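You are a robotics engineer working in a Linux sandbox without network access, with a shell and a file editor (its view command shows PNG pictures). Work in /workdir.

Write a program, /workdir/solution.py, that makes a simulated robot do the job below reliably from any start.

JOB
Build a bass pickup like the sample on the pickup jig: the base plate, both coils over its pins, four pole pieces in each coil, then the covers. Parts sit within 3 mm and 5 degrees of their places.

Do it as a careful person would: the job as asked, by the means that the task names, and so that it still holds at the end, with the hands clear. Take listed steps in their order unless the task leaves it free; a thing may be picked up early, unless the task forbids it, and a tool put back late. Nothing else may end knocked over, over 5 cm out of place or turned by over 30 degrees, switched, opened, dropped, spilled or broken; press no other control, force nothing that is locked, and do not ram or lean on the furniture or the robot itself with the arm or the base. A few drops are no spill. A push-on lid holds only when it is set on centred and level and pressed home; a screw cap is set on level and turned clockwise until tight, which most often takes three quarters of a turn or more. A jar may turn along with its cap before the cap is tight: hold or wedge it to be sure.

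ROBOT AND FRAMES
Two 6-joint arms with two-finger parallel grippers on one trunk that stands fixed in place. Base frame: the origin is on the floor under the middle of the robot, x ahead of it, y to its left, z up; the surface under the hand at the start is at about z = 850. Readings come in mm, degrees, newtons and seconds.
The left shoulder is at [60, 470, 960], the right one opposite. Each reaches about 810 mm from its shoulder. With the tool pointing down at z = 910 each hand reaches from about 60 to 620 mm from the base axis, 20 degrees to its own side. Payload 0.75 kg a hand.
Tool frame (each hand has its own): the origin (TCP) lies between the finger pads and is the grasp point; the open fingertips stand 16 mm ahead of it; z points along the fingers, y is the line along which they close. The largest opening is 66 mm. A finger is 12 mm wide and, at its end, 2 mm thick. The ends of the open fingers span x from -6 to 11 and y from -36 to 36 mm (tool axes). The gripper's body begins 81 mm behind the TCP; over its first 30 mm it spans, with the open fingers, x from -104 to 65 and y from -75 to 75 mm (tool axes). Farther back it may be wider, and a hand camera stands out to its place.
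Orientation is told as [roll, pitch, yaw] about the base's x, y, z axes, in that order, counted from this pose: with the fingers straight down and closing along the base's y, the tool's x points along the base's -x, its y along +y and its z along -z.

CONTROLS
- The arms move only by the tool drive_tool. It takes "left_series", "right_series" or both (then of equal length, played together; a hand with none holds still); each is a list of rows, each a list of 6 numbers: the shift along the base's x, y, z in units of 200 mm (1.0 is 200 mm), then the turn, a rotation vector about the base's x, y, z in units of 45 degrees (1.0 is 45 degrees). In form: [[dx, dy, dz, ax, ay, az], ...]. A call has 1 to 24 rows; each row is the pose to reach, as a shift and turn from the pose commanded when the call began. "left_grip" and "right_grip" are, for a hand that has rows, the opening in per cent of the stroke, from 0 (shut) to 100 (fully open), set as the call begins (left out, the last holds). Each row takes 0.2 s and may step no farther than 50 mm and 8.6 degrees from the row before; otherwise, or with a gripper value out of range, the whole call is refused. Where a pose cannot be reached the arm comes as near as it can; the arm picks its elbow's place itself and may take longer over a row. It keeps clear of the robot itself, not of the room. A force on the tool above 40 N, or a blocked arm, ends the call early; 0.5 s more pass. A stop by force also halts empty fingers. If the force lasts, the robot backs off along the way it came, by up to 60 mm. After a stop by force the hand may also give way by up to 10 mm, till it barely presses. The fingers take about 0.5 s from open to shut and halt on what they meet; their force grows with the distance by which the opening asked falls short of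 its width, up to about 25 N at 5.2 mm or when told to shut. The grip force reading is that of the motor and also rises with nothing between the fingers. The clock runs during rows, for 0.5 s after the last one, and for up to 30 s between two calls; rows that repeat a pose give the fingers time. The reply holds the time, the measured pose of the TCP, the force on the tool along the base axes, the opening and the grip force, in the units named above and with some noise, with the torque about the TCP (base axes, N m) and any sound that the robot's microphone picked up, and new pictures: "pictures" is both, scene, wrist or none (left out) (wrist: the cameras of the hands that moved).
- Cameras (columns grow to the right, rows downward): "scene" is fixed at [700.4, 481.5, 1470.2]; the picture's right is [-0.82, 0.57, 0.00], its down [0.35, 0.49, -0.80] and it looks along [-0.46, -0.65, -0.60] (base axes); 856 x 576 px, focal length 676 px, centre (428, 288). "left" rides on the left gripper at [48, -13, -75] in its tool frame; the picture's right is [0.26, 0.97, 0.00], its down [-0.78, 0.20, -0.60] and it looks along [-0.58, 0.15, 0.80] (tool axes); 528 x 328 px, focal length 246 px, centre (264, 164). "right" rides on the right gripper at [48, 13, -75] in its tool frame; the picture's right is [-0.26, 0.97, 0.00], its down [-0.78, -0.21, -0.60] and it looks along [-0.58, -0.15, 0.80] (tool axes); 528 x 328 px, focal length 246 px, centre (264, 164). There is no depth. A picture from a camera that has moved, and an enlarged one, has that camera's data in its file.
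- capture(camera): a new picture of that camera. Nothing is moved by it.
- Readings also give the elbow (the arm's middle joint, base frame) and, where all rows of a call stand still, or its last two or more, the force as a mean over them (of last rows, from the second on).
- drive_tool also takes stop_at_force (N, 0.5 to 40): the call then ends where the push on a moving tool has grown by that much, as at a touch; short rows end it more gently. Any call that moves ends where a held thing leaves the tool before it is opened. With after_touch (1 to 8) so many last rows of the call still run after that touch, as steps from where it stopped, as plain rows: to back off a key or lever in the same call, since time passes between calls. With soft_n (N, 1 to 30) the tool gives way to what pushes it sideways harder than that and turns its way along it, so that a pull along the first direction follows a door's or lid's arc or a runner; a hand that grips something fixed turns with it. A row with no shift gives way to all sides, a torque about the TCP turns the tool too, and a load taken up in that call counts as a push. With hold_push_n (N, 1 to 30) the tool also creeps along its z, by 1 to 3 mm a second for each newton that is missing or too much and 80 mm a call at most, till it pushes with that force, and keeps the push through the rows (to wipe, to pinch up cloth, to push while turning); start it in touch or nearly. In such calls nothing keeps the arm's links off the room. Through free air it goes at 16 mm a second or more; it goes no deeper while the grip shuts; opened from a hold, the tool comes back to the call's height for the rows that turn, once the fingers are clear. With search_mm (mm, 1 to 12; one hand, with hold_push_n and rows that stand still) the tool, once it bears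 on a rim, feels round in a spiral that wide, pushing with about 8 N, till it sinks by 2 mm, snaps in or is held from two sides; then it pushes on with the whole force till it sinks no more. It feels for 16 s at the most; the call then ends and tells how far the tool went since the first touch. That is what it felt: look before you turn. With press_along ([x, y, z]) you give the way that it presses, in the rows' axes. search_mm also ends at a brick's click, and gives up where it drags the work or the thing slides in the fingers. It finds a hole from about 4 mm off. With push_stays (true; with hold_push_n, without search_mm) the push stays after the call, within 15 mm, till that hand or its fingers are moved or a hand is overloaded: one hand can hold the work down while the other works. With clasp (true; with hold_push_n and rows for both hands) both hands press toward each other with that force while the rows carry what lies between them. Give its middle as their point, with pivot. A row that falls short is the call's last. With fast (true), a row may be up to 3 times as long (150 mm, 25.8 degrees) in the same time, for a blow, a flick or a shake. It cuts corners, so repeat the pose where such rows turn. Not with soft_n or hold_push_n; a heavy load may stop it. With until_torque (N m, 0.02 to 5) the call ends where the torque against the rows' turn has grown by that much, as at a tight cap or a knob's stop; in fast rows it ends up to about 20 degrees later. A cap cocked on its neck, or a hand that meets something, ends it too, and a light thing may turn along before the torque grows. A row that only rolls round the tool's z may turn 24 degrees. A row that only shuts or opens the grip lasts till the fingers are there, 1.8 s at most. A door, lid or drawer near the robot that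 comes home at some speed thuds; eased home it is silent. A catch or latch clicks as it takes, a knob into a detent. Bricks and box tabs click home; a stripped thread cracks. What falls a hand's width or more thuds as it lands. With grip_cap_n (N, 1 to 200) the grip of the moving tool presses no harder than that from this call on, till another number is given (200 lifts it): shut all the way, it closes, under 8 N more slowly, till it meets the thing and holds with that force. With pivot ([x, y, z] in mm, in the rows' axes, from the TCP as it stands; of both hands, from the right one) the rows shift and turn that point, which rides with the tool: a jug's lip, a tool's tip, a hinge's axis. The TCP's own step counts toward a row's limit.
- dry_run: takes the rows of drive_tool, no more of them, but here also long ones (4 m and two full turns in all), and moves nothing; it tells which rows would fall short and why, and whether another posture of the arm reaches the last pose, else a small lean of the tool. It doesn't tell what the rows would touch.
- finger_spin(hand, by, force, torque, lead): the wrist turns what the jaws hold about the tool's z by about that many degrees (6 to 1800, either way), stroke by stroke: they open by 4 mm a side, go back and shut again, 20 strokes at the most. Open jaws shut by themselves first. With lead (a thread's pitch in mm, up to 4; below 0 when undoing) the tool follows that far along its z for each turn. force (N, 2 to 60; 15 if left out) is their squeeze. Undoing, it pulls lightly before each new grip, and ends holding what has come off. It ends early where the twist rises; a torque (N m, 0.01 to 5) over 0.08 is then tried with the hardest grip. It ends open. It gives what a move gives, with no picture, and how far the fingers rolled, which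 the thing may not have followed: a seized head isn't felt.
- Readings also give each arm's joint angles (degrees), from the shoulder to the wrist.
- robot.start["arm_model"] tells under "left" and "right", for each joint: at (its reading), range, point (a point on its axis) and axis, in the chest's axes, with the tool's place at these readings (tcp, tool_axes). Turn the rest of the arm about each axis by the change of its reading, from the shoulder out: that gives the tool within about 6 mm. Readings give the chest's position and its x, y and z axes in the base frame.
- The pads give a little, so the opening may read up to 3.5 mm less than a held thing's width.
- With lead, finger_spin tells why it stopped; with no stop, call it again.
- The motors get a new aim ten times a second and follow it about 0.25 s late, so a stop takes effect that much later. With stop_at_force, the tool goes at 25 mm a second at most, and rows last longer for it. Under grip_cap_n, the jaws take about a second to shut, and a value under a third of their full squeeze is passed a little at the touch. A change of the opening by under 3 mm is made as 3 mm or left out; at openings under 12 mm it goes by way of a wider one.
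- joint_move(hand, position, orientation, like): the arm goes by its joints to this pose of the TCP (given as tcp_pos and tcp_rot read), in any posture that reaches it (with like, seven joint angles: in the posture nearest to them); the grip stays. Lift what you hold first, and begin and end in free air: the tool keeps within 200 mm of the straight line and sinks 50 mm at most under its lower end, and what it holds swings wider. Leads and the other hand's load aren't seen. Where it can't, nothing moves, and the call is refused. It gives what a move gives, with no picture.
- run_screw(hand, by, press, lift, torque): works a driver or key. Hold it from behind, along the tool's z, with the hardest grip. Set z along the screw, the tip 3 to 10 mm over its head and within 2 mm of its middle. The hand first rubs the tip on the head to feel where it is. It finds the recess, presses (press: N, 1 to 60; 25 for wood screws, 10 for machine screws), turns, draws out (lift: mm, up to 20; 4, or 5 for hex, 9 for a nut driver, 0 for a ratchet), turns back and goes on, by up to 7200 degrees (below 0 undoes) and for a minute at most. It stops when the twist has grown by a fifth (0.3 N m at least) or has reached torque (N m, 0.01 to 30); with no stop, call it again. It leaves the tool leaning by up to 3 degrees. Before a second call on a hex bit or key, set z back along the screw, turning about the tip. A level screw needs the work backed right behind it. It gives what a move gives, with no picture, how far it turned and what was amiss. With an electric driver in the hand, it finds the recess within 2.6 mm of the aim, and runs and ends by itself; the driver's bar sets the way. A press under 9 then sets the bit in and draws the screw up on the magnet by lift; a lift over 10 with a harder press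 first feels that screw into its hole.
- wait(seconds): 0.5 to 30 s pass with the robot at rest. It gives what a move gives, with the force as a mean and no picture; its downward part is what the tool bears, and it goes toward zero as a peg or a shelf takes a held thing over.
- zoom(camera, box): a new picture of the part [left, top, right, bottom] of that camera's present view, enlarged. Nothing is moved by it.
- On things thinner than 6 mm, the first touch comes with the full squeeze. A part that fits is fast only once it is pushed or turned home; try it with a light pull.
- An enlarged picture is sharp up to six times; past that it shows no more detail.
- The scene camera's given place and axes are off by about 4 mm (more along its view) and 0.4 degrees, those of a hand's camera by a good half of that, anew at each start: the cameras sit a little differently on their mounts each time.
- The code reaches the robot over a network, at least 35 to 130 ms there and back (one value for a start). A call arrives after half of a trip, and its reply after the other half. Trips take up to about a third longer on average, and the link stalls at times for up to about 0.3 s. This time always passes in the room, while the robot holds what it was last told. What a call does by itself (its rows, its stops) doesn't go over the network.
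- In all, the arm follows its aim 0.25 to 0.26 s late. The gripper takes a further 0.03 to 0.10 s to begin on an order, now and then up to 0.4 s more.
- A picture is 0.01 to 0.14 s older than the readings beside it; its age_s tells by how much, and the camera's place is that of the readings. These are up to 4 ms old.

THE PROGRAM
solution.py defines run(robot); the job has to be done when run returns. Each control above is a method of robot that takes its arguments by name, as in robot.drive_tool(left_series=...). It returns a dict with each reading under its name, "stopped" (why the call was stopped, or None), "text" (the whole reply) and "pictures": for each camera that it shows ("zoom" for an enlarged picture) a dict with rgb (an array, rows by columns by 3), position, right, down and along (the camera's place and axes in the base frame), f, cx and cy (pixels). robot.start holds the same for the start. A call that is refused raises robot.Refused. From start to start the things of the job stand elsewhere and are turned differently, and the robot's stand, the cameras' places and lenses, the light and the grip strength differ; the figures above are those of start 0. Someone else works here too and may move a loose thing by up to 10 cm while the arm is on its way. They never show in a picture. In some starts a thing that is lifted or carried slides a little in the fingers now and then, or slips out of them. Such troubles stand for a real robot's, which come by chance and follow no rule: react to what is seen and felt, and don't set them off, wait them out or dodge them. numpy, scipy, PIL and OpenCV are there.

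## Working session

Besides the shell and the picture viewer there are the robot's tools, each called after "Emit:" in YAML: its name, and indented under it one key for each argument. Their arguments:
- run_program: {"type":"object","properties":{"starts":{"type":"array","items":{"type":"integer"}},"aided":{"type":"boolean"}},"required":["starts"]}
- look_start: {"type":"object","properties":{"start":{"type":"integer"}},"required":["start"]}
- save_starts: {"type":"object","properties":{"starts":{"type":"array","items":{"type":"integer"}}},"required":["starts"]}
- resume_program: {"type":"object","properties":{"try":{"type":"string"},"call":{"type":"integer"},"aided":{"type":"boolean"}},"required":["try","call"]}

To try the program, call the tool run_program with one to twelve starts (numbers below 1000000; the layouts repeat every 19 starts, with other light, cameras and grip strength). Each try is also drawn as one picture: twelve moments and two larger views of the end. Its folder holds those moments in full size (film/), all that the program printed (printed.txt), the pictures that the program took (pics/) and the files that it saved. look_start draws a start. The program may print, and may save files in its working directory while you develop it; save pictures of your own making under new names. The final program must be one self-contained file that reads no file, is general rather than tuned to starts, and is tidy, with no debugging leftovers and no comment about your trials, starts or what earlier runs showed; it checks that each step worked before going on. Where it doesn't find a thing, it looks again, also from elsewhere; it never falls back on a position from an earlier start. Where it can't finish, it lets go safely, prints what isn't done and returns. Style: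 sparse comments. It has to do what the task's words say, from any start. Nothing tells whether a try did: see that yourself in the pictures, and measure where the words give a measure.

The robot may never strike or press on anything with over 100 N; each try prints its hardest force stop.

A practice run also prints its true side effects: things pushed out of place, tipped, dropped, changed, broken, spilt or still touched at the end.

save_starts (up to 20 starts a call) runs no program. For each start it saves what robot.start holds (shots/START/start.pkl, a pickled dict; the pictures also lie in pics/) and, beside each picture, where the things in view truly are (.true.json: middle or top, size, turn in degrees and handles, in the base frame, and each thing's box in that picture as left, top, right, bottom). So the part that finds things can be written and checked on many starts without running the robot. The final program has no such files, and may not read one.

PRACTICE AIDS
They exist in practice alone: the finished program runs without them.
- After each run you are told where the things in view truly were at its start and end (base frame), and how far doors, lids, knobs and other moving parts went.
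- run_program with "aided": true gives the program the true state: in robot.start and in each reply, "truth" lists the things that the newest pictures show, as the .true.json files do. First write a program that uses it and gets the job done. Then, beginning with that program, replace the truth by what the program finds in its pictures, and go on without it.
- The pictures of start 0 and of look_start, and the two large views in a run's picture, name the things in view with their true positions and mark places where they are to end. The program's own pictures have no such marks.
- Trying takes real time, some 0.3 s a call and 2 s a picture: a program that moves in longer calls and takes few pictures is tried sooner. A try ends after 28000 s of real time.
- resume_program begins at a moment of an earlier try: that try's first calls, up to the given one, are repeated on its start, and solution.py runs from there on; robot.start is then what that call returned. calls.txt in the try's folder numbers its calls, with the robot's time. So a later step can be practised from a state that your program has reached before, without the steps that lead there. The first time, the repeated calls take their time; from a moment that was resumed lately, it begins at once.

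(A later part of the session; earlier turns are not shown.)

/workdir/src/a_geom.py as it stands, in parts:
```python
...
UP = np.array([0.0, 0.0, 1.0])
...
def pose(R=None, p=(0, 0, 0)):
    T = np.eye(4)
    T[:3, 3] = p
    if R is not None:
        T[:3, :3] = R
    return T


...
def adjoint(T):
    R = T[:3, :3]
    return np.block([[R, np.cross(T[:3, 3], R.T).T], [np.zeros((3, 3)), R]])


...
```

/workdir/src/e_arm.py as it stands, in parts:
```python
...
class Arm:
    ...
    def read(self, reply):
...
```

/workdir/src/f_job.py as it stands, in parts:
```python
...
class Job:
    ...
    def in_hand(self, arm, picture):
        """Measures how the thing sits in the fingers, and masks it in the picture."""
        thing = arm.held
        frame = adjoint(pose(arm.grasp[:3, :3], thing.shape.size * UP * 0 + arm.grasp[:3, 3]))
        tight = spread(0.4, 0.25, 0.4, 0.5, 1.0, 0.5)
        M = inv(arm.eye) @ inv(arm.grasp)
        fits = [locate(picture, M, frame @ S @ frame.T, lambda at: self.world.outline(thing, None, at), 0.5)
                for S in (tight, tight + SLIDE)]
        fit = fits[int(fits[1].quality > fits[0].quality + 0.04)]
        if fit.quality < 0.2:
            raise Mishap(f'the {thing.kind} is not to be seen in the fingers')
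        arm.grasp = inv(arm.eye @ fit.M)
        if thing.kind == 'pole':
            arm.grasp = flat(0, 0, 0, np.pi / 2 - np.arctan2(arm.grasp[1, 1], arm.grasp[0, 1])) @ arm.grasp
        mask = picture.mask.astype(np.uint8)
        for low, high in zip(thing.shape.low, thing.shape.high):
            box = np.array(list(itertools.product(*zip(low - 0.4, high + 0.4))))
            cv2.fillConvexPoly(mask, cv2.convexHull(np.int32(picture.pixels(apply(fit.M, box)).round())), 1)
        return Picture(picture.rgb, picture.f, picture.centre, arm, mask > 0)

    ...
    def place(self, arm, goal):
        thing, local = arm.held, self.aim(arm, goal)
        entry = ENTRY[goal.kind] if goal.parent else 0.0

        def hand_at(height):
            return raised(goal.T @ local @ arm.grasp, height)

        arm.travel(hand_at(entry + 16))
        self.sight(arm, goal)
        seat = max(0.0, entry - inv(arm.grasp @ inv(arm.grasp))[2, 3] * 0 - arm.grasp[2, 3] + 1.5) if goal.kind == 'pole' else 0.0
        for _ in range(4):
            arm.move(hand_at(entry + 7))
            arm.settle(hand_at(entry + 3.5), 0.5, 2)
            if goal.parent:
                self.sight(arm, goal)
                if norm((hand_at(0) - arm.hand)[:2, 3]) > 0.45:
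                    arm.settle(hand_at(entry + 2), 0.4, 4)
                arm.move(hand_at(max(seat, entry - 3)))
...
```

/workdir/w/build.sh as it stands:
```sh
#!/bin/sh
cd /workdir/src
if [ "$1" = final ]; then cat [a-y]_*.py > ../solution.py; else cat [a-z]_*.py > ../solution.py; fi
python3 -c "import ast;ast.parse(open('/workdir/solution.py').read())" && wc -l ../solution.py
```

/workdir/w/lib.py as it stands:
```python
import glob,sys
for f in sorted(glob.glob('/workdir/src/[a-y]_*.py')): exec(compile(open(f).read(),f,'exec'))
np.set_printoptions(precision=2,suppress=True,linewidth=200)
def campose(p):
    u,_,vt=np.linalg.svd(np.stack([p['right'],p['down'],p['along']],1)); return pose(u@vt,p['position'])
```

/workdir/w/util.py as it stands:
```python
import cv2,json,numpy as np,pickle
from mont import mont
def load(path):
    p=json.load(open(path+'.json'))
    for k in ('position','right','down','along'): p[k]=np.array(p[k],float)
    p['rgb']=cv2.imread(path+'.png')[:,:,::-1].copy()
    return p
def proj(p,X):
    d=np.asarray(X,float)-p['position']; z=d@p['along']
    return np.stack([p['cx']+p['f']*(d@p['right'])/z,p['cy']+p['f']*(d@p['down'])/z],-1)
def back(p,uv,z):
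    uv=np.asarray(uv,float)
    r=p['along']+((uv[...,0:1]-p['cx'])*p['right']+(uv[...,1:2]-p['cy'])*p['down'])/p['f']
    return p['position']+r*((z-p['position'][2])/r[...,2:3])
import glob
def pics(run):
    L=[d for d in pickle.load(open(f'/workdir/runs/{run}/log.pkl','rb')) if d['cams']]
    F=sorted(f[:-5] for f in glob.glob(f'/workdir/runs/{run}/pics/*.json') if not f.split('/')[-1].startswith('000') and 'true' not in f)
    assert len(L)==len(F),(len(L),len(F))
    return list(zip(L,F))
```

```bash
cd /workdir; python3 - <<'E'
p='src/f_job.py'; s=open(p).read()
s=s.replace("frame = adjoint(pose(arm.grasp[:3, :3], thing.shape.size * UP * 0 + arm.grasp[:3, 3]))","frame = adjoint(arm.grasp)")
s=s.replace("seat = max(0.0, entry - inv(arm.grasp @ inv(arm.grasp))[2, 3] * 0 - arm.grasp[2, 3] + 1.5) if goal.kind == 'pole' else 0.0","seat = max(0.0, entry - arm.grasp[2, 3] + 1.5) if goal.kind == 'pole' else 0.0")
open(p,'w').write(s)
E
w/build.sh; cd w; export OMP_NUM_THREADS=1 OPENBLAS_NUM_THREADS=1; (python3 t3.py 0 1 2 3 4 > o1.txt 2>&1 &  python3 t3.py 5 6 7 8 12 > o2.txt 2>&1; wait); cat o1.txt o2.txt
```

```text
1309 ../solution.py
0 9 10 jig 0.56 sample 0.46 holder 0.70 plate 0.61 rest 0.57 cover 0.68 0.67 coil 0.66 0.64 
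    pole 0.58 0.56 0.56 0.56 0.54 0.54 0.52 0.52 (FALSE 658,-315,859)0.26 (FALSE 686,-205,859)0.22 (FALSE 643,-175,859)0.17 (FALSE 669,-308,859)0.16
    30 pole 0.58 0.56 0.56 0.56 0.54 0.54 0.52 0.52 (FALSE 644,-358,854)0.40L (FALSE 687,-240,853)0.35L (FALSE 690,-211,854)0.34L
1 8 7 jig 0.61 sample 0.43 holder 0.69 plate 0.65 rest  cover 0.69 0.65 coil 0.71 0.71 
    pole 0.65 0.60 0.58 0.58 0.57 0.46 0.46 0.43 (FALSE 687,-250,859)0.25 (FALSE 670,-349,859)0.25 (FALSE 684,-332,859)0.18 (FALSE 687,-230,859)0.18
    23 pole 0.65 0.60 0.58 0.58 0.57 0.46 0.46 0.43 (FALSE 670,-345,854)0.38L (FALSE 677,-334,853)0.35L (FALSE 685,-322,853)0.24L
2 6 7 jig 0.61 sample 0.43 holder 0.70 plate 0.63 rest  cover 0.62 0.60 coil 0.68 0.67 
    pole 0.60 0.60 0.59 0.57 0.53 0.52 0.47 0.44 (FALSE 636,-205,859)0.25 (FALSE 610,-173,859)0.23 (FALSE 573,-299,859)0.23 (FALSE 605,-264,859)0.22
    27 pole 0.60 0.60 0.59 0.57 0.53 0.52 0.47 0.44 (FALSE 580,-284,854)0.35L (FALSE 590,-193,853)0.32L (FALSE 628,-111,853)0.30L
3 7 6 jig 0.60 sample 0.43 holder 0.68 plate 0.61 rest  cover 0.68 0.68 coil 0.72 0.71 
    pole 0.55 0.54 0.52 0.51 0.43 0.35 0.29 (FALSE 647,-331,859)0.25 0.23 (FALSE 660,-115,859)0.21 (FALSE 616,-234,859)0.16 (FALSE 566,34,859)0.15
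    21 pole 0.55 0.54 0.52 0.51 0.43 0.35 0.42L (FALSE 598,-287,854)0.39L 0.37L (FALSE 632,-189,853)0.35L (FALSE 645,-149,853)0.34L
4 7 7 jig 0.59 sample (FALSE 494,-198,877)0.48 holder 0.70 plate (FALSE 341,-16,851)0.62 rest  cover 0.71 0.69 coil 0.67 0.66 
    pole 0.61 0.60 0.57 0.57 0.55 0.53 0.47 (FALSE 677,-298,859)0.25 (FALSE 650,-270,859)0.21 (FALSE 640,-364,859)0.19 (FALSE 608,-404,859)0.19 (FALSE 633,-118,859)0.19
    25 pole 0.61 0.60 0.57 0.57 0.55 0.53 0.47 (FALSE 613,-392,853)0.36L (FALSE 639,-165,852)0.29L (FALSE 673,-139,853)0.27L (FALSE 674,-176,854)0.27L
5 9 10 jig 0.57 sample 0.43 holder 0.69 plate 0.61 rest 0.53 cover 0.66 0.66 coil 0.66 0.65 
    pole 0.58 0.56 0.56 0.53 0.52 0.51 0.47 0.45 (FALSE 599,-360,859)0.22 (FALSE 614,-261,859)0.21 (FALSE 597,-385,859)0.18 (FALSE 607,-303,859)0.18
    32 pole 0.58 0.56 0.56 0.53 0.52 0.51 0.47 0.45 (FALSE 595,-304,854)0.38L (FALSE 641,-164,853)0.32L (FALSE 641,-186,854)0.31L
6 7 6 jig 0.62 sample 0.43 holder 0.69 plate 0.66 rest  cover 0.70 0.66 coil 0.72 0.69 
    pole 0.60 0.59 0.58 0.55 0.50 0.50 0.49 0.48 (FALSE 669,-288,859)0.21 (FALSE 221,-572,859)0.18 (FALSE 674,-269,859)0.18 (FALSE 507,91,867)0.16
    22 pole 0.60 0.59 0.58 0.55 0.50 0.50 0.49 0.48 (FALSE 673,-286,853)0.29L (FALSE 324,78,853)0.24L (FALSE 279,-61,853)0.23L
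7 7 7 jig 0.57 sample 0.39 holder 0.65 plate 0.57 rest  cover 0.57 0.57 coil 0.70 0.67 
    pole 0.48 0.48 0.46 0.43 0.40 0.29 (FALSE 655,-283,859)0.25 0.22 (FALSE 667,-67,859)0.21 (FALSE 599,-330,859)0.19 0.19 (FALSE 564,-113,859)0.17
    24 pole 0.48 0.48 0.46 0.43 0.40 (FALSE 606,-239,854)0.41L 0.38L (FALSE 639,-154,854)0.37L 0.36L 0.35L (FALSE 650,-102,854)0.31L
8 7 9 jig 0.61 sample 0.46 holder 0.67 plate 0.64 rest 0.58 cover 0.69 0.68 coil 0.70 0.70 
    pole 0.60 0.60 0.59 0.57 0.57 0.37 0.36 0.29 (FALSE 677,-231,859)0.19 (FALSE 211,-564,859)0.15 (FALSE 512,228,867)0.15 (FALSE 685,-207,859)0.14
    26 pole 0.60 0.60 0.59 0.57 0.57 0.37 0.36 0.41L (FALSE 514,148,867)0.30L (FALSE 259,107,854)0.28L (FALSE 672,-237,854)0.27L
12 8 7 jig 0.61 sample 0.47 holder 0.69 plate 0.62 rest  cover 0.70 0.69 coil 0.70 0.69 
    pole 0.49 0.48 0.46 0.46 0.45 0.45 0.41 0.26 (FALSE 675,-20,859)0.18 (FALSE 406,90,867)0.16 (FALSE 506,326,859)0.15 (FALSE 444,129,867)0.15
    28 pole 0.49 0.48 0.46 0.46 0.45 0.45 0.41 (FALSE 630,284,854)0.33L (FALSE 257,-461,854)0.32L (FALSE 675,-394,854)0.31L (FALSE 617,224,854)0.29L
```

Emit:
run_program:
  starts: [0,9]
  aided: true

```text
start 0: the program ran to its end; ended at 525 s after 555 calls; force stops 0; side effects: bp pole0 is still touched; picture: runs/009_start0/film.png
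truly, at the start (base frame, mm): base plate middle [358.0, -41.0, 867.0], turned -83.0 degrees; pickup coil middle [304.0, -284.0, 857.0], turned 56.0 degrees; pickup cover middle [458.0, -545.0, 858.0], turned -158.0 degrees; pole piece middle [419.0, 115.0, 859.0], turned -102.0 degrees; pole piece middle [499.0, 97.0, 859.0], turned -14.0 degrees; pole piece middle [422.0, -43.0, 859.0], turned -103.0 degrees; pole piece middle [455.0, -95.0, 867.0], turned -90.0 degrees; pickup coil middle [450.0, -431.0, 857.0], turned -26.0 degrees; pickup cover middle [536.0, -457.0, 858.0], turned -167.0 degrees; pole piece middle [319.0, 79.0, 859.0], turned 73.0 degrees; pole piece middle [454.0, 135.0, 859.0], turned -10.0 degrees; pole piece middle [492.0, 126.0, 859.0], turned 106.0 degrees; pole piece middle [495.0, -95.0, 867.0], turned -90.0 degrees; plate rest middle [358.0, -41.0, 856.0], turned -83.0 degrees; pole piece holder middle [475.0, -35.0, 857.0], turned -90.0 degrees; sample pickup middle [511.0, -250.0, 877.0], turned -90.0 degrees
truly, at the end (base frame, mm): base plate middle [385.0, -250.0, 875.0], turned -90.0 degrees; pickup coil middle [368.0, -279.0, 881.0], turned 90.0 degrees; pickup cover middle [458.0, -545.0, 858.0], turned -158.0 degrees; pole piece middle [404.0, -224.0, 910.0], turned -134.0 degrees; pole piece middle [402.0, -237.0, 883.0], turned 61.0 degrees; pole piece middle [368.0, -273.0, 883.0], turned 165.0 degrees; pole piece middle [368.0, -297.0, 883.0], turned -45.0 degrees; pickup coil middle [403.0, -219.0, 881.0], turned 90.0 degrees; pickup cover middle [536.0, -457.0, 858.0], turned -167.0 degrees; pole piece middle [368.0, -261.0, 883.0], turned 149.0 degrees; pole piece middle [454.0, 135.0, 859.0], turned -10.0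 degrees; pole piece middle [492.0, 126.0, 859.0], turned 106.0 degrees; pole piece middle [368.0, -285.0, 883.0], turned -180.0 degrees; sample pickup middle [511.0, -250.0, 877.0], turned -90.0 degrees; plate rest middle [358.0, -41.0, 856.0], turned -83.0 degrees; pole piece holder middle [475.0, -36.0, 857.0], turned -90.0 degrees
truly, parts that move: workbox handle turns from 0 (shut) to 72 (open) degrees: -0 at the start, -0 to -0 on the way, -0 at the end
Trying again: the pole does not go home
Not finished: the pole does not go home

start 9: the program ran to its end; ended at 122 s after 159 calls; force stops 0; side effects: none; picture: runs/009_start9/film.png
truly, at the start (base frame, mm): base plate middle [347.0, 160.0, 867.0], turned -92.0 degrees; pickup coil middle [337.0, -239.0, 857.0], turned -110.0 degrees; pickup cover middle [495.0, -349.0, 858.0], turned -2.0 degrees; pole piece middle [415.0, 203.0, 859.0], turned 34.0 degrees; pole piece middle [326.0, 280.0, 859.0], turned 175.0 degrees; pole piece middle [331.0, 333.0, 859.0], turned 84.0 degrees; pole piece middle [455.0, 105.0, 867.0], turned -90.0 degrees; pickup coil middle [544.0, -242.0, 857.0], turned -146.0 degrees; pickup cover middle [453.0, -195.0, 858.0], turned 83.0 degrees; pole piece middle [519.0, 164.0, 859.0], turned 103.0 degrees; pole piece middle [413.0, 141.0, 859.0], turned -96.0 degrees; pole piece middle [516.0, 301.0, 859.0], turned 125.0 degrees; pole piece middle [495.0, 105.0, 867.0], turned -90.0 degrees; plate rest middle [347.0, 160.0, 856.0], turned -92.0 degrees; sample pickup middle [511.0, -50.0, 877.0], turned -90.0 degrees; pole piece holder middle [475.0, 165.0, 857.0], turned -90.0 degrees
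truly, at the end (base frame, mm): base plate middle [430.0, -51.0, 868.0], turned 85.0 degrees; pickup coil middle [337.0, -239.0, 857.0], turned -110.0 degrees; pickup cover middle [495.0, -349.0, 858.0], turned -2.0 degrees; pole piece middle [415.0, 203.0, 859.0], turned 34.0 degrees; pole piece middle [326.0, 280.0, 859.0], turned 175.0 degrees; pole piece middle [331.0, 333.0, 859.0], turned 84.0 degrees; pole piece middle [455.0, 105.0, 867.0], turned -90.0 degrees; pickup coil middle [544.0, -242.0, 857.0], turned -146.0 degrees; pickup cover middle [453.0, -195.0, 858.0], turned 83.0 degrees; pole piece middle [519.0, 164.0, 859.0], turned 103.0 degrees; pole piece middle [413.0, 141.0, 859.0], turned -96.0 degrees; pole piece middle [516.0, 301.0, 859.0], turned 125.0 degrees; pole piece middle [495.0, 105.0, 867.0], turned -90.0 degrees; plate rest middle [347.0, 160.0, 856.0], turned -92.0 degrees; guitar pick middle [598.0, 358.0, 851.0], turned -53.0 degrees
Trying again: the plate is not in the fingers
Not finished: gave up on a plate
```

```bash
cd /workdir; head -150 runs/009_start0/trace.txt | cut -c1-190
```

```text
[1 2s]       move r [ 250.  -469.9 1069.9] miss [-1.7  0.2  3.5] F [2.4, 0.3, 3.5] w 66.0
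[2 3s]       move r [ 250.  -469.9 1069.9] miss [-0.6  0.3  0.5] F [0.1, -0.1, 0.9] w 66.0
[3 5s]       move l [ 250.   470.1 1069.9] miss [-1.9  1.4  3.8] F [2.6, -0.1, 3.0] w 66.0
[4 6s]       move l [ 250.   470.1 1069.9] miss [-0.5  0.2  0.6] F [-0.2, 0.1, 2.1] w 66.0
[13 6s] known jig [ 379.3 -255.8  850. ] yaw 90.0 tilt 0.0 0.56
[13 6s] known sample [ 505.  -253.9  850.2] yaw -90.1 tilt 0.1 0.46
[13 6s] known holder [470.1 -39.5 849.9] yaw 90.0 tilt 0.0 0.70
[13 6s] known plate [352.5 -45.2 862.9] yaw 97.2 tilt 0.1 0.61
[13 6s] known rest [356.7 -37.1 850.1] yaw 96.7 tilt 0.1 0.57
[13 6s] known cover [ 531.1 -461.1  850. ] yaw 12.7 tilt 0.0 0.68
[13 6s] known cover [ 452.9 -549.   850. ] yaw 22.2 tilt 0.0 0.67
[13 6s] known coil [ 444.7 -434.8  850. ] yaw 153.5 tilt 0.0 0.67
[13 6s] known coil [ 298.6 -288.6  850. ] yaw 55.3 tilt 0.0 0.64
[13 6s] known pole [493.7  91.9 850. ] yaw -0.0 tilt 0.0 0.58
[13 6s] known pole [487.5 121.4 850. ] yaw -0.0 tilt 0.0 0.57
[13 6s] known pole [449.4 130.  850. ] yaw -0.0 tilt 0.0 0.56
[13 6s] known pole [314.3  74.  850. ] yaw -0.0 tilt 0.0 0.55
[13 6s] known pole [413.8 110.1 850. ] yaw -0.0 tilt 0.0 0.55
[13 6s] known pole [490.1 -99.5 857.9] yaw 90.0 tilt 0.0 0.54
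[13 6s] known pole [450.  -99.6 857.9] yaw 90.0 tilt 0.0 0.53
[13 6s] known pole [417.  -47.6 850. ] yaw -0.0 tilt 0.0 0.52
[14 22s]       move l [333.7 -23.8 960.2] miss [-2.2 -1.9 -3.6] F [-4.4, 7.9, -2.9] w 66.0
[15 23s]       move l [333.7 -23.8 960.2] miss [ 0.1 -0.7 -5. ] F [6.6, -12.0, 1.5] w 66.0
[16 24s]     grip l 66.0 -> 66.0
[18 25s] fingers left True q 0.72 [ 41.08 -14.08 -92.41]
[20 26s]    match plate q 0.61 n 160 chi 1 [-3.6 -6.3  1.8] [-0.6  1.3  1.4]
[20 26s]    match holder q 0.68 n 122 chi 3 [-0.1 -0.1  1.5] [-0.8 -0.  -0. ]
[20 26s]    match rest q 0.33 n 65 chi 0 [-0.1  0.1 -0. ] [-0.   0.   0.1]
[21 28s]       move l [359.    0.3 946.5] miss [ 1.   0.4 -3.3] F [-5.2, 8.1, -2.8] w 66.0
[22 29s]       move l [359.    0.3 946.5] miss [ 0.6  0.4 -6.1] F [8.3, -11.9, 2.9] w 66.0
[24 30s]    match plate q 0.62 n 157 chi 1 [ 0.2  0.4 -0.5] [-0.2 -0.  -0.1]
[24 30s]    match holder q 0.70 n 79 chi 0 [ 0.  -0.1  0.2] [-0.1 -0.  -0. ]
[24 30s]    match rest q 0.06 n 56 chi 0 [-0.  0. -0.] [ 0.  0. -0.]
[25 34s]       move l [328.3 -63.6 944. ] miss [ 0.4  0.7 -7. ] F [6.8, -11.5, 1.8] w 66.0
[26 34s]       move l [328.3 -63.6 944. ] miss [-0.7  0.  -7.1] F [6.5, -11.6, 1.2] w 66.0
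[28 36s]    match plate q 0.62 n 126 chi 0 [-0.4 -0.2  0.2] [ 0.1  0.1 -0. ]
[28 36s]    match holder q 0.68 n 170 chi 1 [0.1 0.  0.4] [-0.2 -0.1  0. ]
[28 36s]    match rest q 0.10 n 55 chi 0 [ 0.1 -0.1  0.1] [ 0. -0. -0.]
[28 36s] calibrated left off [-0.01 -0.06  0.14 -1.01  1.73  1.31] sag [-0.03  0.08  0.09] mount [ 0.22 -0.   -0.17] [-0.06  0.02  0.03]
[29 38s]       move l [ 250.   470.1 1069.9] miss [-1.9 -0.   3.2] F [4.1, -0.2, 1.8] w 66.0
[30 39s]       move l [ 250.   470.1 1069.9] miss [-0.1  0.2 -0.4] F [-1.9, 0.9, -1.3] w 66.0
[31 41s]       move r [ 356.5 -259.5  948.3] miss [-1.1  0.5 -0.4] F [-4.3, -2.3, -0.2] w 66.0
[32 42s]       move r [ 356.5 -259.5  948.3] miss [ 0.4 -0.9  1. ] F [5.5, 3.8, 1.7] w 66.0
[33 42s]     grip r 66.0 -> 66.0
[35 43s] fingers right True q 0.69 [ 44.45  13.43 -92.51]
[37 45s]    match jig q 0.61 n 226 chi 2 [  1.  -11.9  -0.3] [-0.9  0.8  0.7]
[37 45s]    match coil q 0.48 n 18 chi 6 [-1.2 -0.2 -0.2] [ 0.1 -0.1  0.1]
[38 47s]       move r [ 369.4 -209.3  935. ] miss [ 0.4  0.1 -1.3] F [-4.4, -3.9, -0.5] w 66.0
[39 48s]       move r [ 369.4 -209.3  935. ] miss [-0.5  0.9 -1.2] F [2.4, 2.5, -1.6] w 66.0
[41 49s]    match jig q 0.63 n 187 chi 5 [-0.8  0.1  2. ] [ 0.2  0.6 -0.2]
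[41 49s]    match coil q 0.58 n 150 chi 6 [-1.  -0.2  0.1] [0.2 0.  0.1]
[42 53s]       move r [ 384.5 -294.   935. ] miss [0.3 0.1 0.7] F [4.9, 2.2, 0.2] w 66.0
[43 54s]       move r [ 384.5 -294.   935. ] miss [ 0.4 -0.3  0.7] F [-3.6, -2.4, -1.6] w 66.0
[45 55s]    match jig q 0.60 n 219 chi 1 [0.5 0.5 0.1] [ 0.2 -0.1  0. ]
[45 55s]    match coil q 0.63 n 61 chi 3 [-0.6 -0.2 -0.4] [-0.1 -0.   0. ]
[45 55s] calibrated right off [-0.06 -0.92  0.77  1.09 -0.42  0.05] sag [ 0.35  0.06 -0.  ] mount [ 0.35  0.   -0.  ] [-0.06  0.21  0.  ]
[45 55s] ROUTE plate [354.1 -39.  863. ] yaw 97.3 tilt 0.1 cost 1.8 right goal [ 381. -249.  870.]
[46 56s]       move r [340.3 -65.  912. ] miss [-2.5  1.  -1.4] F [-3.1, -4.9, -0.5] w 66.0
[47 57s]       move r [340.3 -65.  902.1] miss [-1.7  0.3 -1.6] F [-0.5, 0.7, 1.9] w 66.0
[48 58s]     grip r 46.0 -> 46.1
[50 59s]    match plate q 0.63 n 115 chi 5 [-1.5 -0.2 -1.3] [0.3 0.4 0. ]
[51 60s]       move r [342.4 -63.9 875. ] miss [-1.4  1.2 -0.7] F [0.4, 0.5, 1.8] w 46.1
[53 62s]    match plate q 0.60 n 110 chi 1 [-0.1 -0.2 -0. ] [ 0.2  0.  -0. ]
[54 63s]       move r [342.6 -63.8 868.1] miss [-0.1 -0.3 -0.4] F [-0.2, 0.4, 2.5] w 46.1
[55 64s]       move r [342.6 -63.8 863.2] miss [-0.2  0.1 -0.5] F [0.0, 0.5, 2.1] w 46.1
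[56 64s]     grip r 0 -> 33.4
[57 65s]       move r [342.3 -63.8 862.9] miss [-0.1 -0.2 -0.4] F [-1.1, -1.6, -3.3] w 33.4
[58 66s]       move r [342.3 -63.8 874.3] miss [-1.  -1.4 -6.8] F [1.1, 1.4, -5.1] w 33.4
[59 67s]       move r [342.3 -63.8 888.3] miss [-0.8 -1.  -7.3] F [0.7, 1.9, -5.8] w 33.4
[59 67s] picked [ 24.  -17.   -0.7] yaw 0.0 tilt 0.1
[60 68s]       move r [341.5 -64.8 913.1] miss [-0.3 -0.7 -6.4] F [0.6, 0.6, -4.6] w 33.4
[61 70s]       move r [ 366.9 -271.9  912. ] miss [-0.6  0.3 -0.9] F [4.4, 3.3, -1.8] w 33.4
[62 71s]       move r [ 366.9 -271.9  894.6] miss [-1.   0.6  0.5] F [-0.2, 0.1, 0.9] w 33.4
[64 72s]    in hand q 0.52 [ 23.9 -16.8  -0.3] yaw 0.3 tilt 0.1 change [-0.1  0.2  0.4]
[64 72s]    match jig q 0.66 n 66 chi 1 [ 0.3 -0.1  0.4] [-0.1 -0.   0. ]
[64 72s]    match coil q 0.67 n 107 chi 1 [-0.1  0.1 -0.3] [-0.1 -0.1 -0. ]
[65 73s]       move r [ 367.3 -271.5  886. ] miss [ 0.1 -0.3  0. ] F [0.8, 0.7, 0.9] w 33.4
[66 74s]       move r [ 367.3 -271.5  882.5] miss [-0.1 -0.7 -0. ] F [1.0, 0.0, 0.4] w 33.4
[67 75s]       move r [ 367.3 -271.5  882.5] miss [-1.  -0.7 -1.6] F [5.4, 2.8, -2.6] w 33.4
[69 76s]    in hand q 0.57 [ 25.2 -17.4   1.5] yaw 0.1 tilt 0.5 change [ 1.3 -0.6  1.7]
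[69 76s]    match jig q 0.67 n 62 chi 3 [-0.1 -0.4 -0. ] [ 0.   0.1 -0.1]
[69 76s]    match coil q 0.68 n 94 chi 1 [-0.  -0.  -0.3] [-0.1 -0.1  0. ]
[70 77s]       move r [ 366.6 -272.9  882.8] miss [-0.1  0.1  0.6] F [-0.1, -0.1, -4.5] w 33.4
[71 78s]       move r [ 366.6 -272.9  877.8] miss [-0.  -0.1 -0. ] F [-0.3, 0.1, 0.7] w 33.4
[72 79s]       move r [ 366.6 -272.9  870.3] miss [-0.  -0.3  5.2] F [-4.9, -2.3, 12.4] w 33.6
[73 80s]       move r [ 366.5 -273.2  876.1] miss [ 0.   0.5 -0.5] F [0.3, 0.6, -3.8] w 33.4
[74 81s]       move r [ 366.5 -273.2  890.8] miss [-0.1  0.  -1.2] F [0.6, 0.0, -4.8] w 33.4
[76 82s]    in hand q 0.56 [ 25.2 -17.7   0.7] yaw 0.0 tilt 1.2 change [-0.  -0.3 -0.8]
[76 82s]    match jig q 0.65 n 67 chi 0 [-0.1  0.1  0.1] [-0.  0. -0.]
[76 82s]    match coil q 0.68 n 106 chi 1 [-0.2  0.  -0.1] [-0.1 -0.   0. ]
[77 83s]       move r [ 366.3 -272.8  887. ] miss [-0.  -0.4  0.8] F [-3.6, -2.8, -1.4] w 33.4
[78 84s]       move r [ 366.3 -272.8  883.5] miss [ 0.1 -0.1 -0.1] F [0.6, 1.2, 0.8] w 33.4
[80 85s]    in hand q 0.59 [ 25.1 -17.6   0.4] yaw 0.0 tilt 1.5 change [-0.1  0.1 -0.3]
[80 85s]    match jig q 0.66 n 65 chi 0 [-0.  -0.1  0. ] [ 0.  0. -0.]
[80 85s]    match coil q 0.68 n 96 chi 0 [-0.  -0.  -0.1] [-0.1 -0.  -0. ]
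[81 87s]       move r [ 366.4 -272.7  881.7] miss [-0.1  0.2 -0.1] F [-3.8, -3.2, -2.3] w 33.4
[82 87s]       move r [ 366.4 -272.7  876.7] miss [ 0.3 -0.3  0.4] F [0.1, 0.2, 0.3] w 33.4
[83 88s]       move r [ 366.4 -272.7  869.2] miss [1.4 0.3 6. ] F [-2.6, -2.0, 16.8] w 33.4
[84 89s]       move r [ 367.8 -272.4  875.8] miss [-1.   0.7 -1.6] F [0.8, 1.1, -4.2] w 33.4
[85 90s]       move r [ 367.8 -272.4  889.7] miss [-0.1  1.1 -1.3] F [0.8, 0.8, -3.7] w 33.4
[87 91s]    in hand q 0.56 [ 25.  -17.7   0.1] yaw 0.1 tilt 2.0 change [-0.  -0.  -0.3]
[87 91s]    match jig q 0.61 n 70 chi 1 [-0.1  0.2  0.1] [ 0.  0. -0.]
[87 91s]    match coil q 0.68 n 103 chi 1 [-0.1  0.1  0. ] [-0.  0. -0.]
[88 93s]       move r [ 366.4 -272.6  886.4] miss [-0.6  0.4 -0.4] F [0.5, -0.8, 0.3] w 33.4
[89 94s]       move r [ 366.4 -272.6  882.9] miss [-0.3  0.5 -0. ] F [0.3, 0.3, 0.6] w 33.4
[90 94s]       move r [ 366.4 -272.6  882.9] miss [-0.3  0.5 -0.2] F [5.1, 3.4, -2.5] w 33.4
[92 96s]    in hand q 0.57 [ 24.9 -17.6  -0. ] yaw 0.1 tilt 2.4 change [-0.1  0.  -0.1]
[92 96s]    match jig q 0.66 n 64 chi 1 [ 0.1 -0.2  0. ] [0. 0. 0.]
[92 96s]    match coil q 0.69 n 99 chi 0 [-0.  -0.  -0.1] [-0. -0.  0.]
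[93 97s]       move r [ 366.4 -272.5  881.3] miss [-1.   0.5  0.2] F [-3.4, -2.5, 0.0] w 33.4
[94 98s]       move r [ 366.4 -272.5  881.3] miss [-0.9  0.7  0.2] F [-3.4, -2.3, -1.1] w 33.4
[95 98s]       move r [ 366.4 -272.5  881.3] miss [-0.8  0.7  0.2] F [-2.9, -1.8, -1.5] w 33.4
[96 99s]       move r [ 366.4 -272.5  881.3] miss [-0.6  0.8  0.2] F [-2.9, -1.6, -1.3] w 33.4
[97 100s]       move r [ 366.4 -272.5  876.3] miss [-0.3  0.7  0.1] F [1.0, 0.8, 0.7] w 33.4
[98 101s]       move r [ 366.4 -272.5  868.8] miss [0.6 1.  0.9] F [0.5, -0.1, 2.3] w 33.4
[99 102s]       move r [ 366.9 -271.5  869.4] miss [0.4 0.3 0. ] F [1.3, 0.1, 0.1] w 33.4
[100 103s]     grip r 41.0 -> 41.3
[101 104s]       move r [ 367.4 -271.1  870. ] miss [-0.1  0.4  0.6] F [0.6, 1.1, -4.2] w 41.3
[102 105s]       move r [ 367.4 -271.1  881.4] miss [0.2 0.4 1.3] F [1.3, -0.5, -4.1] w 41.3
[103 106s]       move r [ 367.4 -271.1  893.4] miss [0.4 0.5 0.9] F [0.7, -0.2, -3.6] w 41.3
[105 107s]    match plate q 0.56 n 107 chi 3 [-0.2  0.5 -0.5] [-0.1 -0.   0.4]
[105 107s] PLACED plate [ 0.52 -0.14  0.36]
[105 107s] ROUTE coil [ 302.2 -282.   849.7] yaw 55.5 tilt 0.1 cost 3.2 right goal [ 367. -278.  873.]
[106 108s]       move r [ 367.5 -270.7  912.7] miss [-0.1 -0.1  0.4] F [0.6, 0.9, -3.8] w 41.3
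[107 109s]       move r [ 302.2 -282.   912. ] miss [ 0.6 -0.   1.1] F [3.7, 2.8, 0.8] w 41.3
[108 110s]       move r [ 302.2 -282.   899.7] miss [-0.1 -0.1  1.5] F [0.2, 0.4, 3.0] w 41.3
[109 111s]     grip r 36.0 -> 36.5
[111 112s]    match coil q 0.61 n 146 chi 2 [-0.2 -0.4 -0.4] [-0.   0.2  0.1]
[112 114s]       move r [ 302.3 -282.1  872.7] miss [0.  0.6 0.8] F [0.9, 0.7, 2.6] w 36.5
[114 115s]    match coil q 0.59 n 146 chi 3 [-0.1 -0.3 -0.2] [0.1 0.1 0.1]
[115 116s]       move r [ 302.4 -282.1  865.7] miss [-0.3  0.8  0.1] F [0.9, 1.3, 1.3] w 36.5
[116 117s]       move r [ 302.4 -282.1  865.7] miss [-0.1  0.5 -0. ] F [-3.3, -1.8, -0.6] w 36.5
[117 118s]       move r [ 302.4 -282.1  854.7] miss [-0.3  0.2  0.3] F [1.0, 1.1, 3.2] w 36.5
[118 118s]     grip r 0 -> 23.5
[119 119s]       move r [ 301.9 -282.   855.1] miss [0.5 0.4 0.6] F [0.6, 0.8, -4.8] w 23.5
[120 120s]       move r [ 301.9 -282.   866.5] miss [0.9 0.7 0.2] F [1.1, -0.2, -4.2] w 23.5
[121 121s]       move r [ 301.9 -282.   880.5] miss [-0.2  0.1 -0.4] F [1.0, 1.2, -4.6] w 23.5
[121 121s] picked [-0.2  0.   4.9] yaw -179.9 tilt 0.0
[122 122s]       move r [ 301.7 -281.9  917. ] miss [-0.  -0.1 -0.1] F [0.6, 1.0, -3.8] w 23.5
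[123 124s]       move r [ 367.2 -277.9  916.9] miss [-0.2  0.8 -0.8] F [-3.7, -1.3, -2.8] w 23.5
[124 124s]       move r [ 367.2 -277.9  900.1] miss [-0.4  0.3 -0.2] F [0.3, 0.5, 1.9] w 23.5
[126 126s]    in hand q 0.59 [ 0.4 -0.   7.9] yaw -179.8 tilt 0.3 change [ 0.6 -0.   3. ]
[126 126s]    match jig q 0.57 n 74 chi 0 [-0. -0.  0.] [-0.   0.1  0. ]
[126 126s]    match plate q 0.54 n 63 chi 1 [ 0.2  0.3 -0.2] [-0. -0. -0.]
[127 127s]       move r [ 367.3 -277.4  894.2] miss [-0.2  0.1 -0.5] F [-0.1, 0.5, 2.5] w 23.5
[128 128s]       move r [ 367.3 -277.4  890.7] miss [-0.5 -0.   0.2] F [0.2, 1.3, 1.0] w 23.5
[130 129s]    in hand q 0.59 [ 0.3 -0.   7.9] yaw -179.9 tilt 0.5 change [-0.1  0.  -0. ]
[130 129s]    match jig q 0.57 n 72 chi 1 [0.1 0.1 0.2] [0. 0. 0.]
[130 129s]    match plate q 0.50 n 64 chi 0 [ 0.   0.  -0.1] [-0. -0. -0.]
[131 130s]       move r [ 367.3 -277.4  889.1] miss [-0.5  0.2 -0.3] F [1.9, 1.7, 0.3] w 23.5
```

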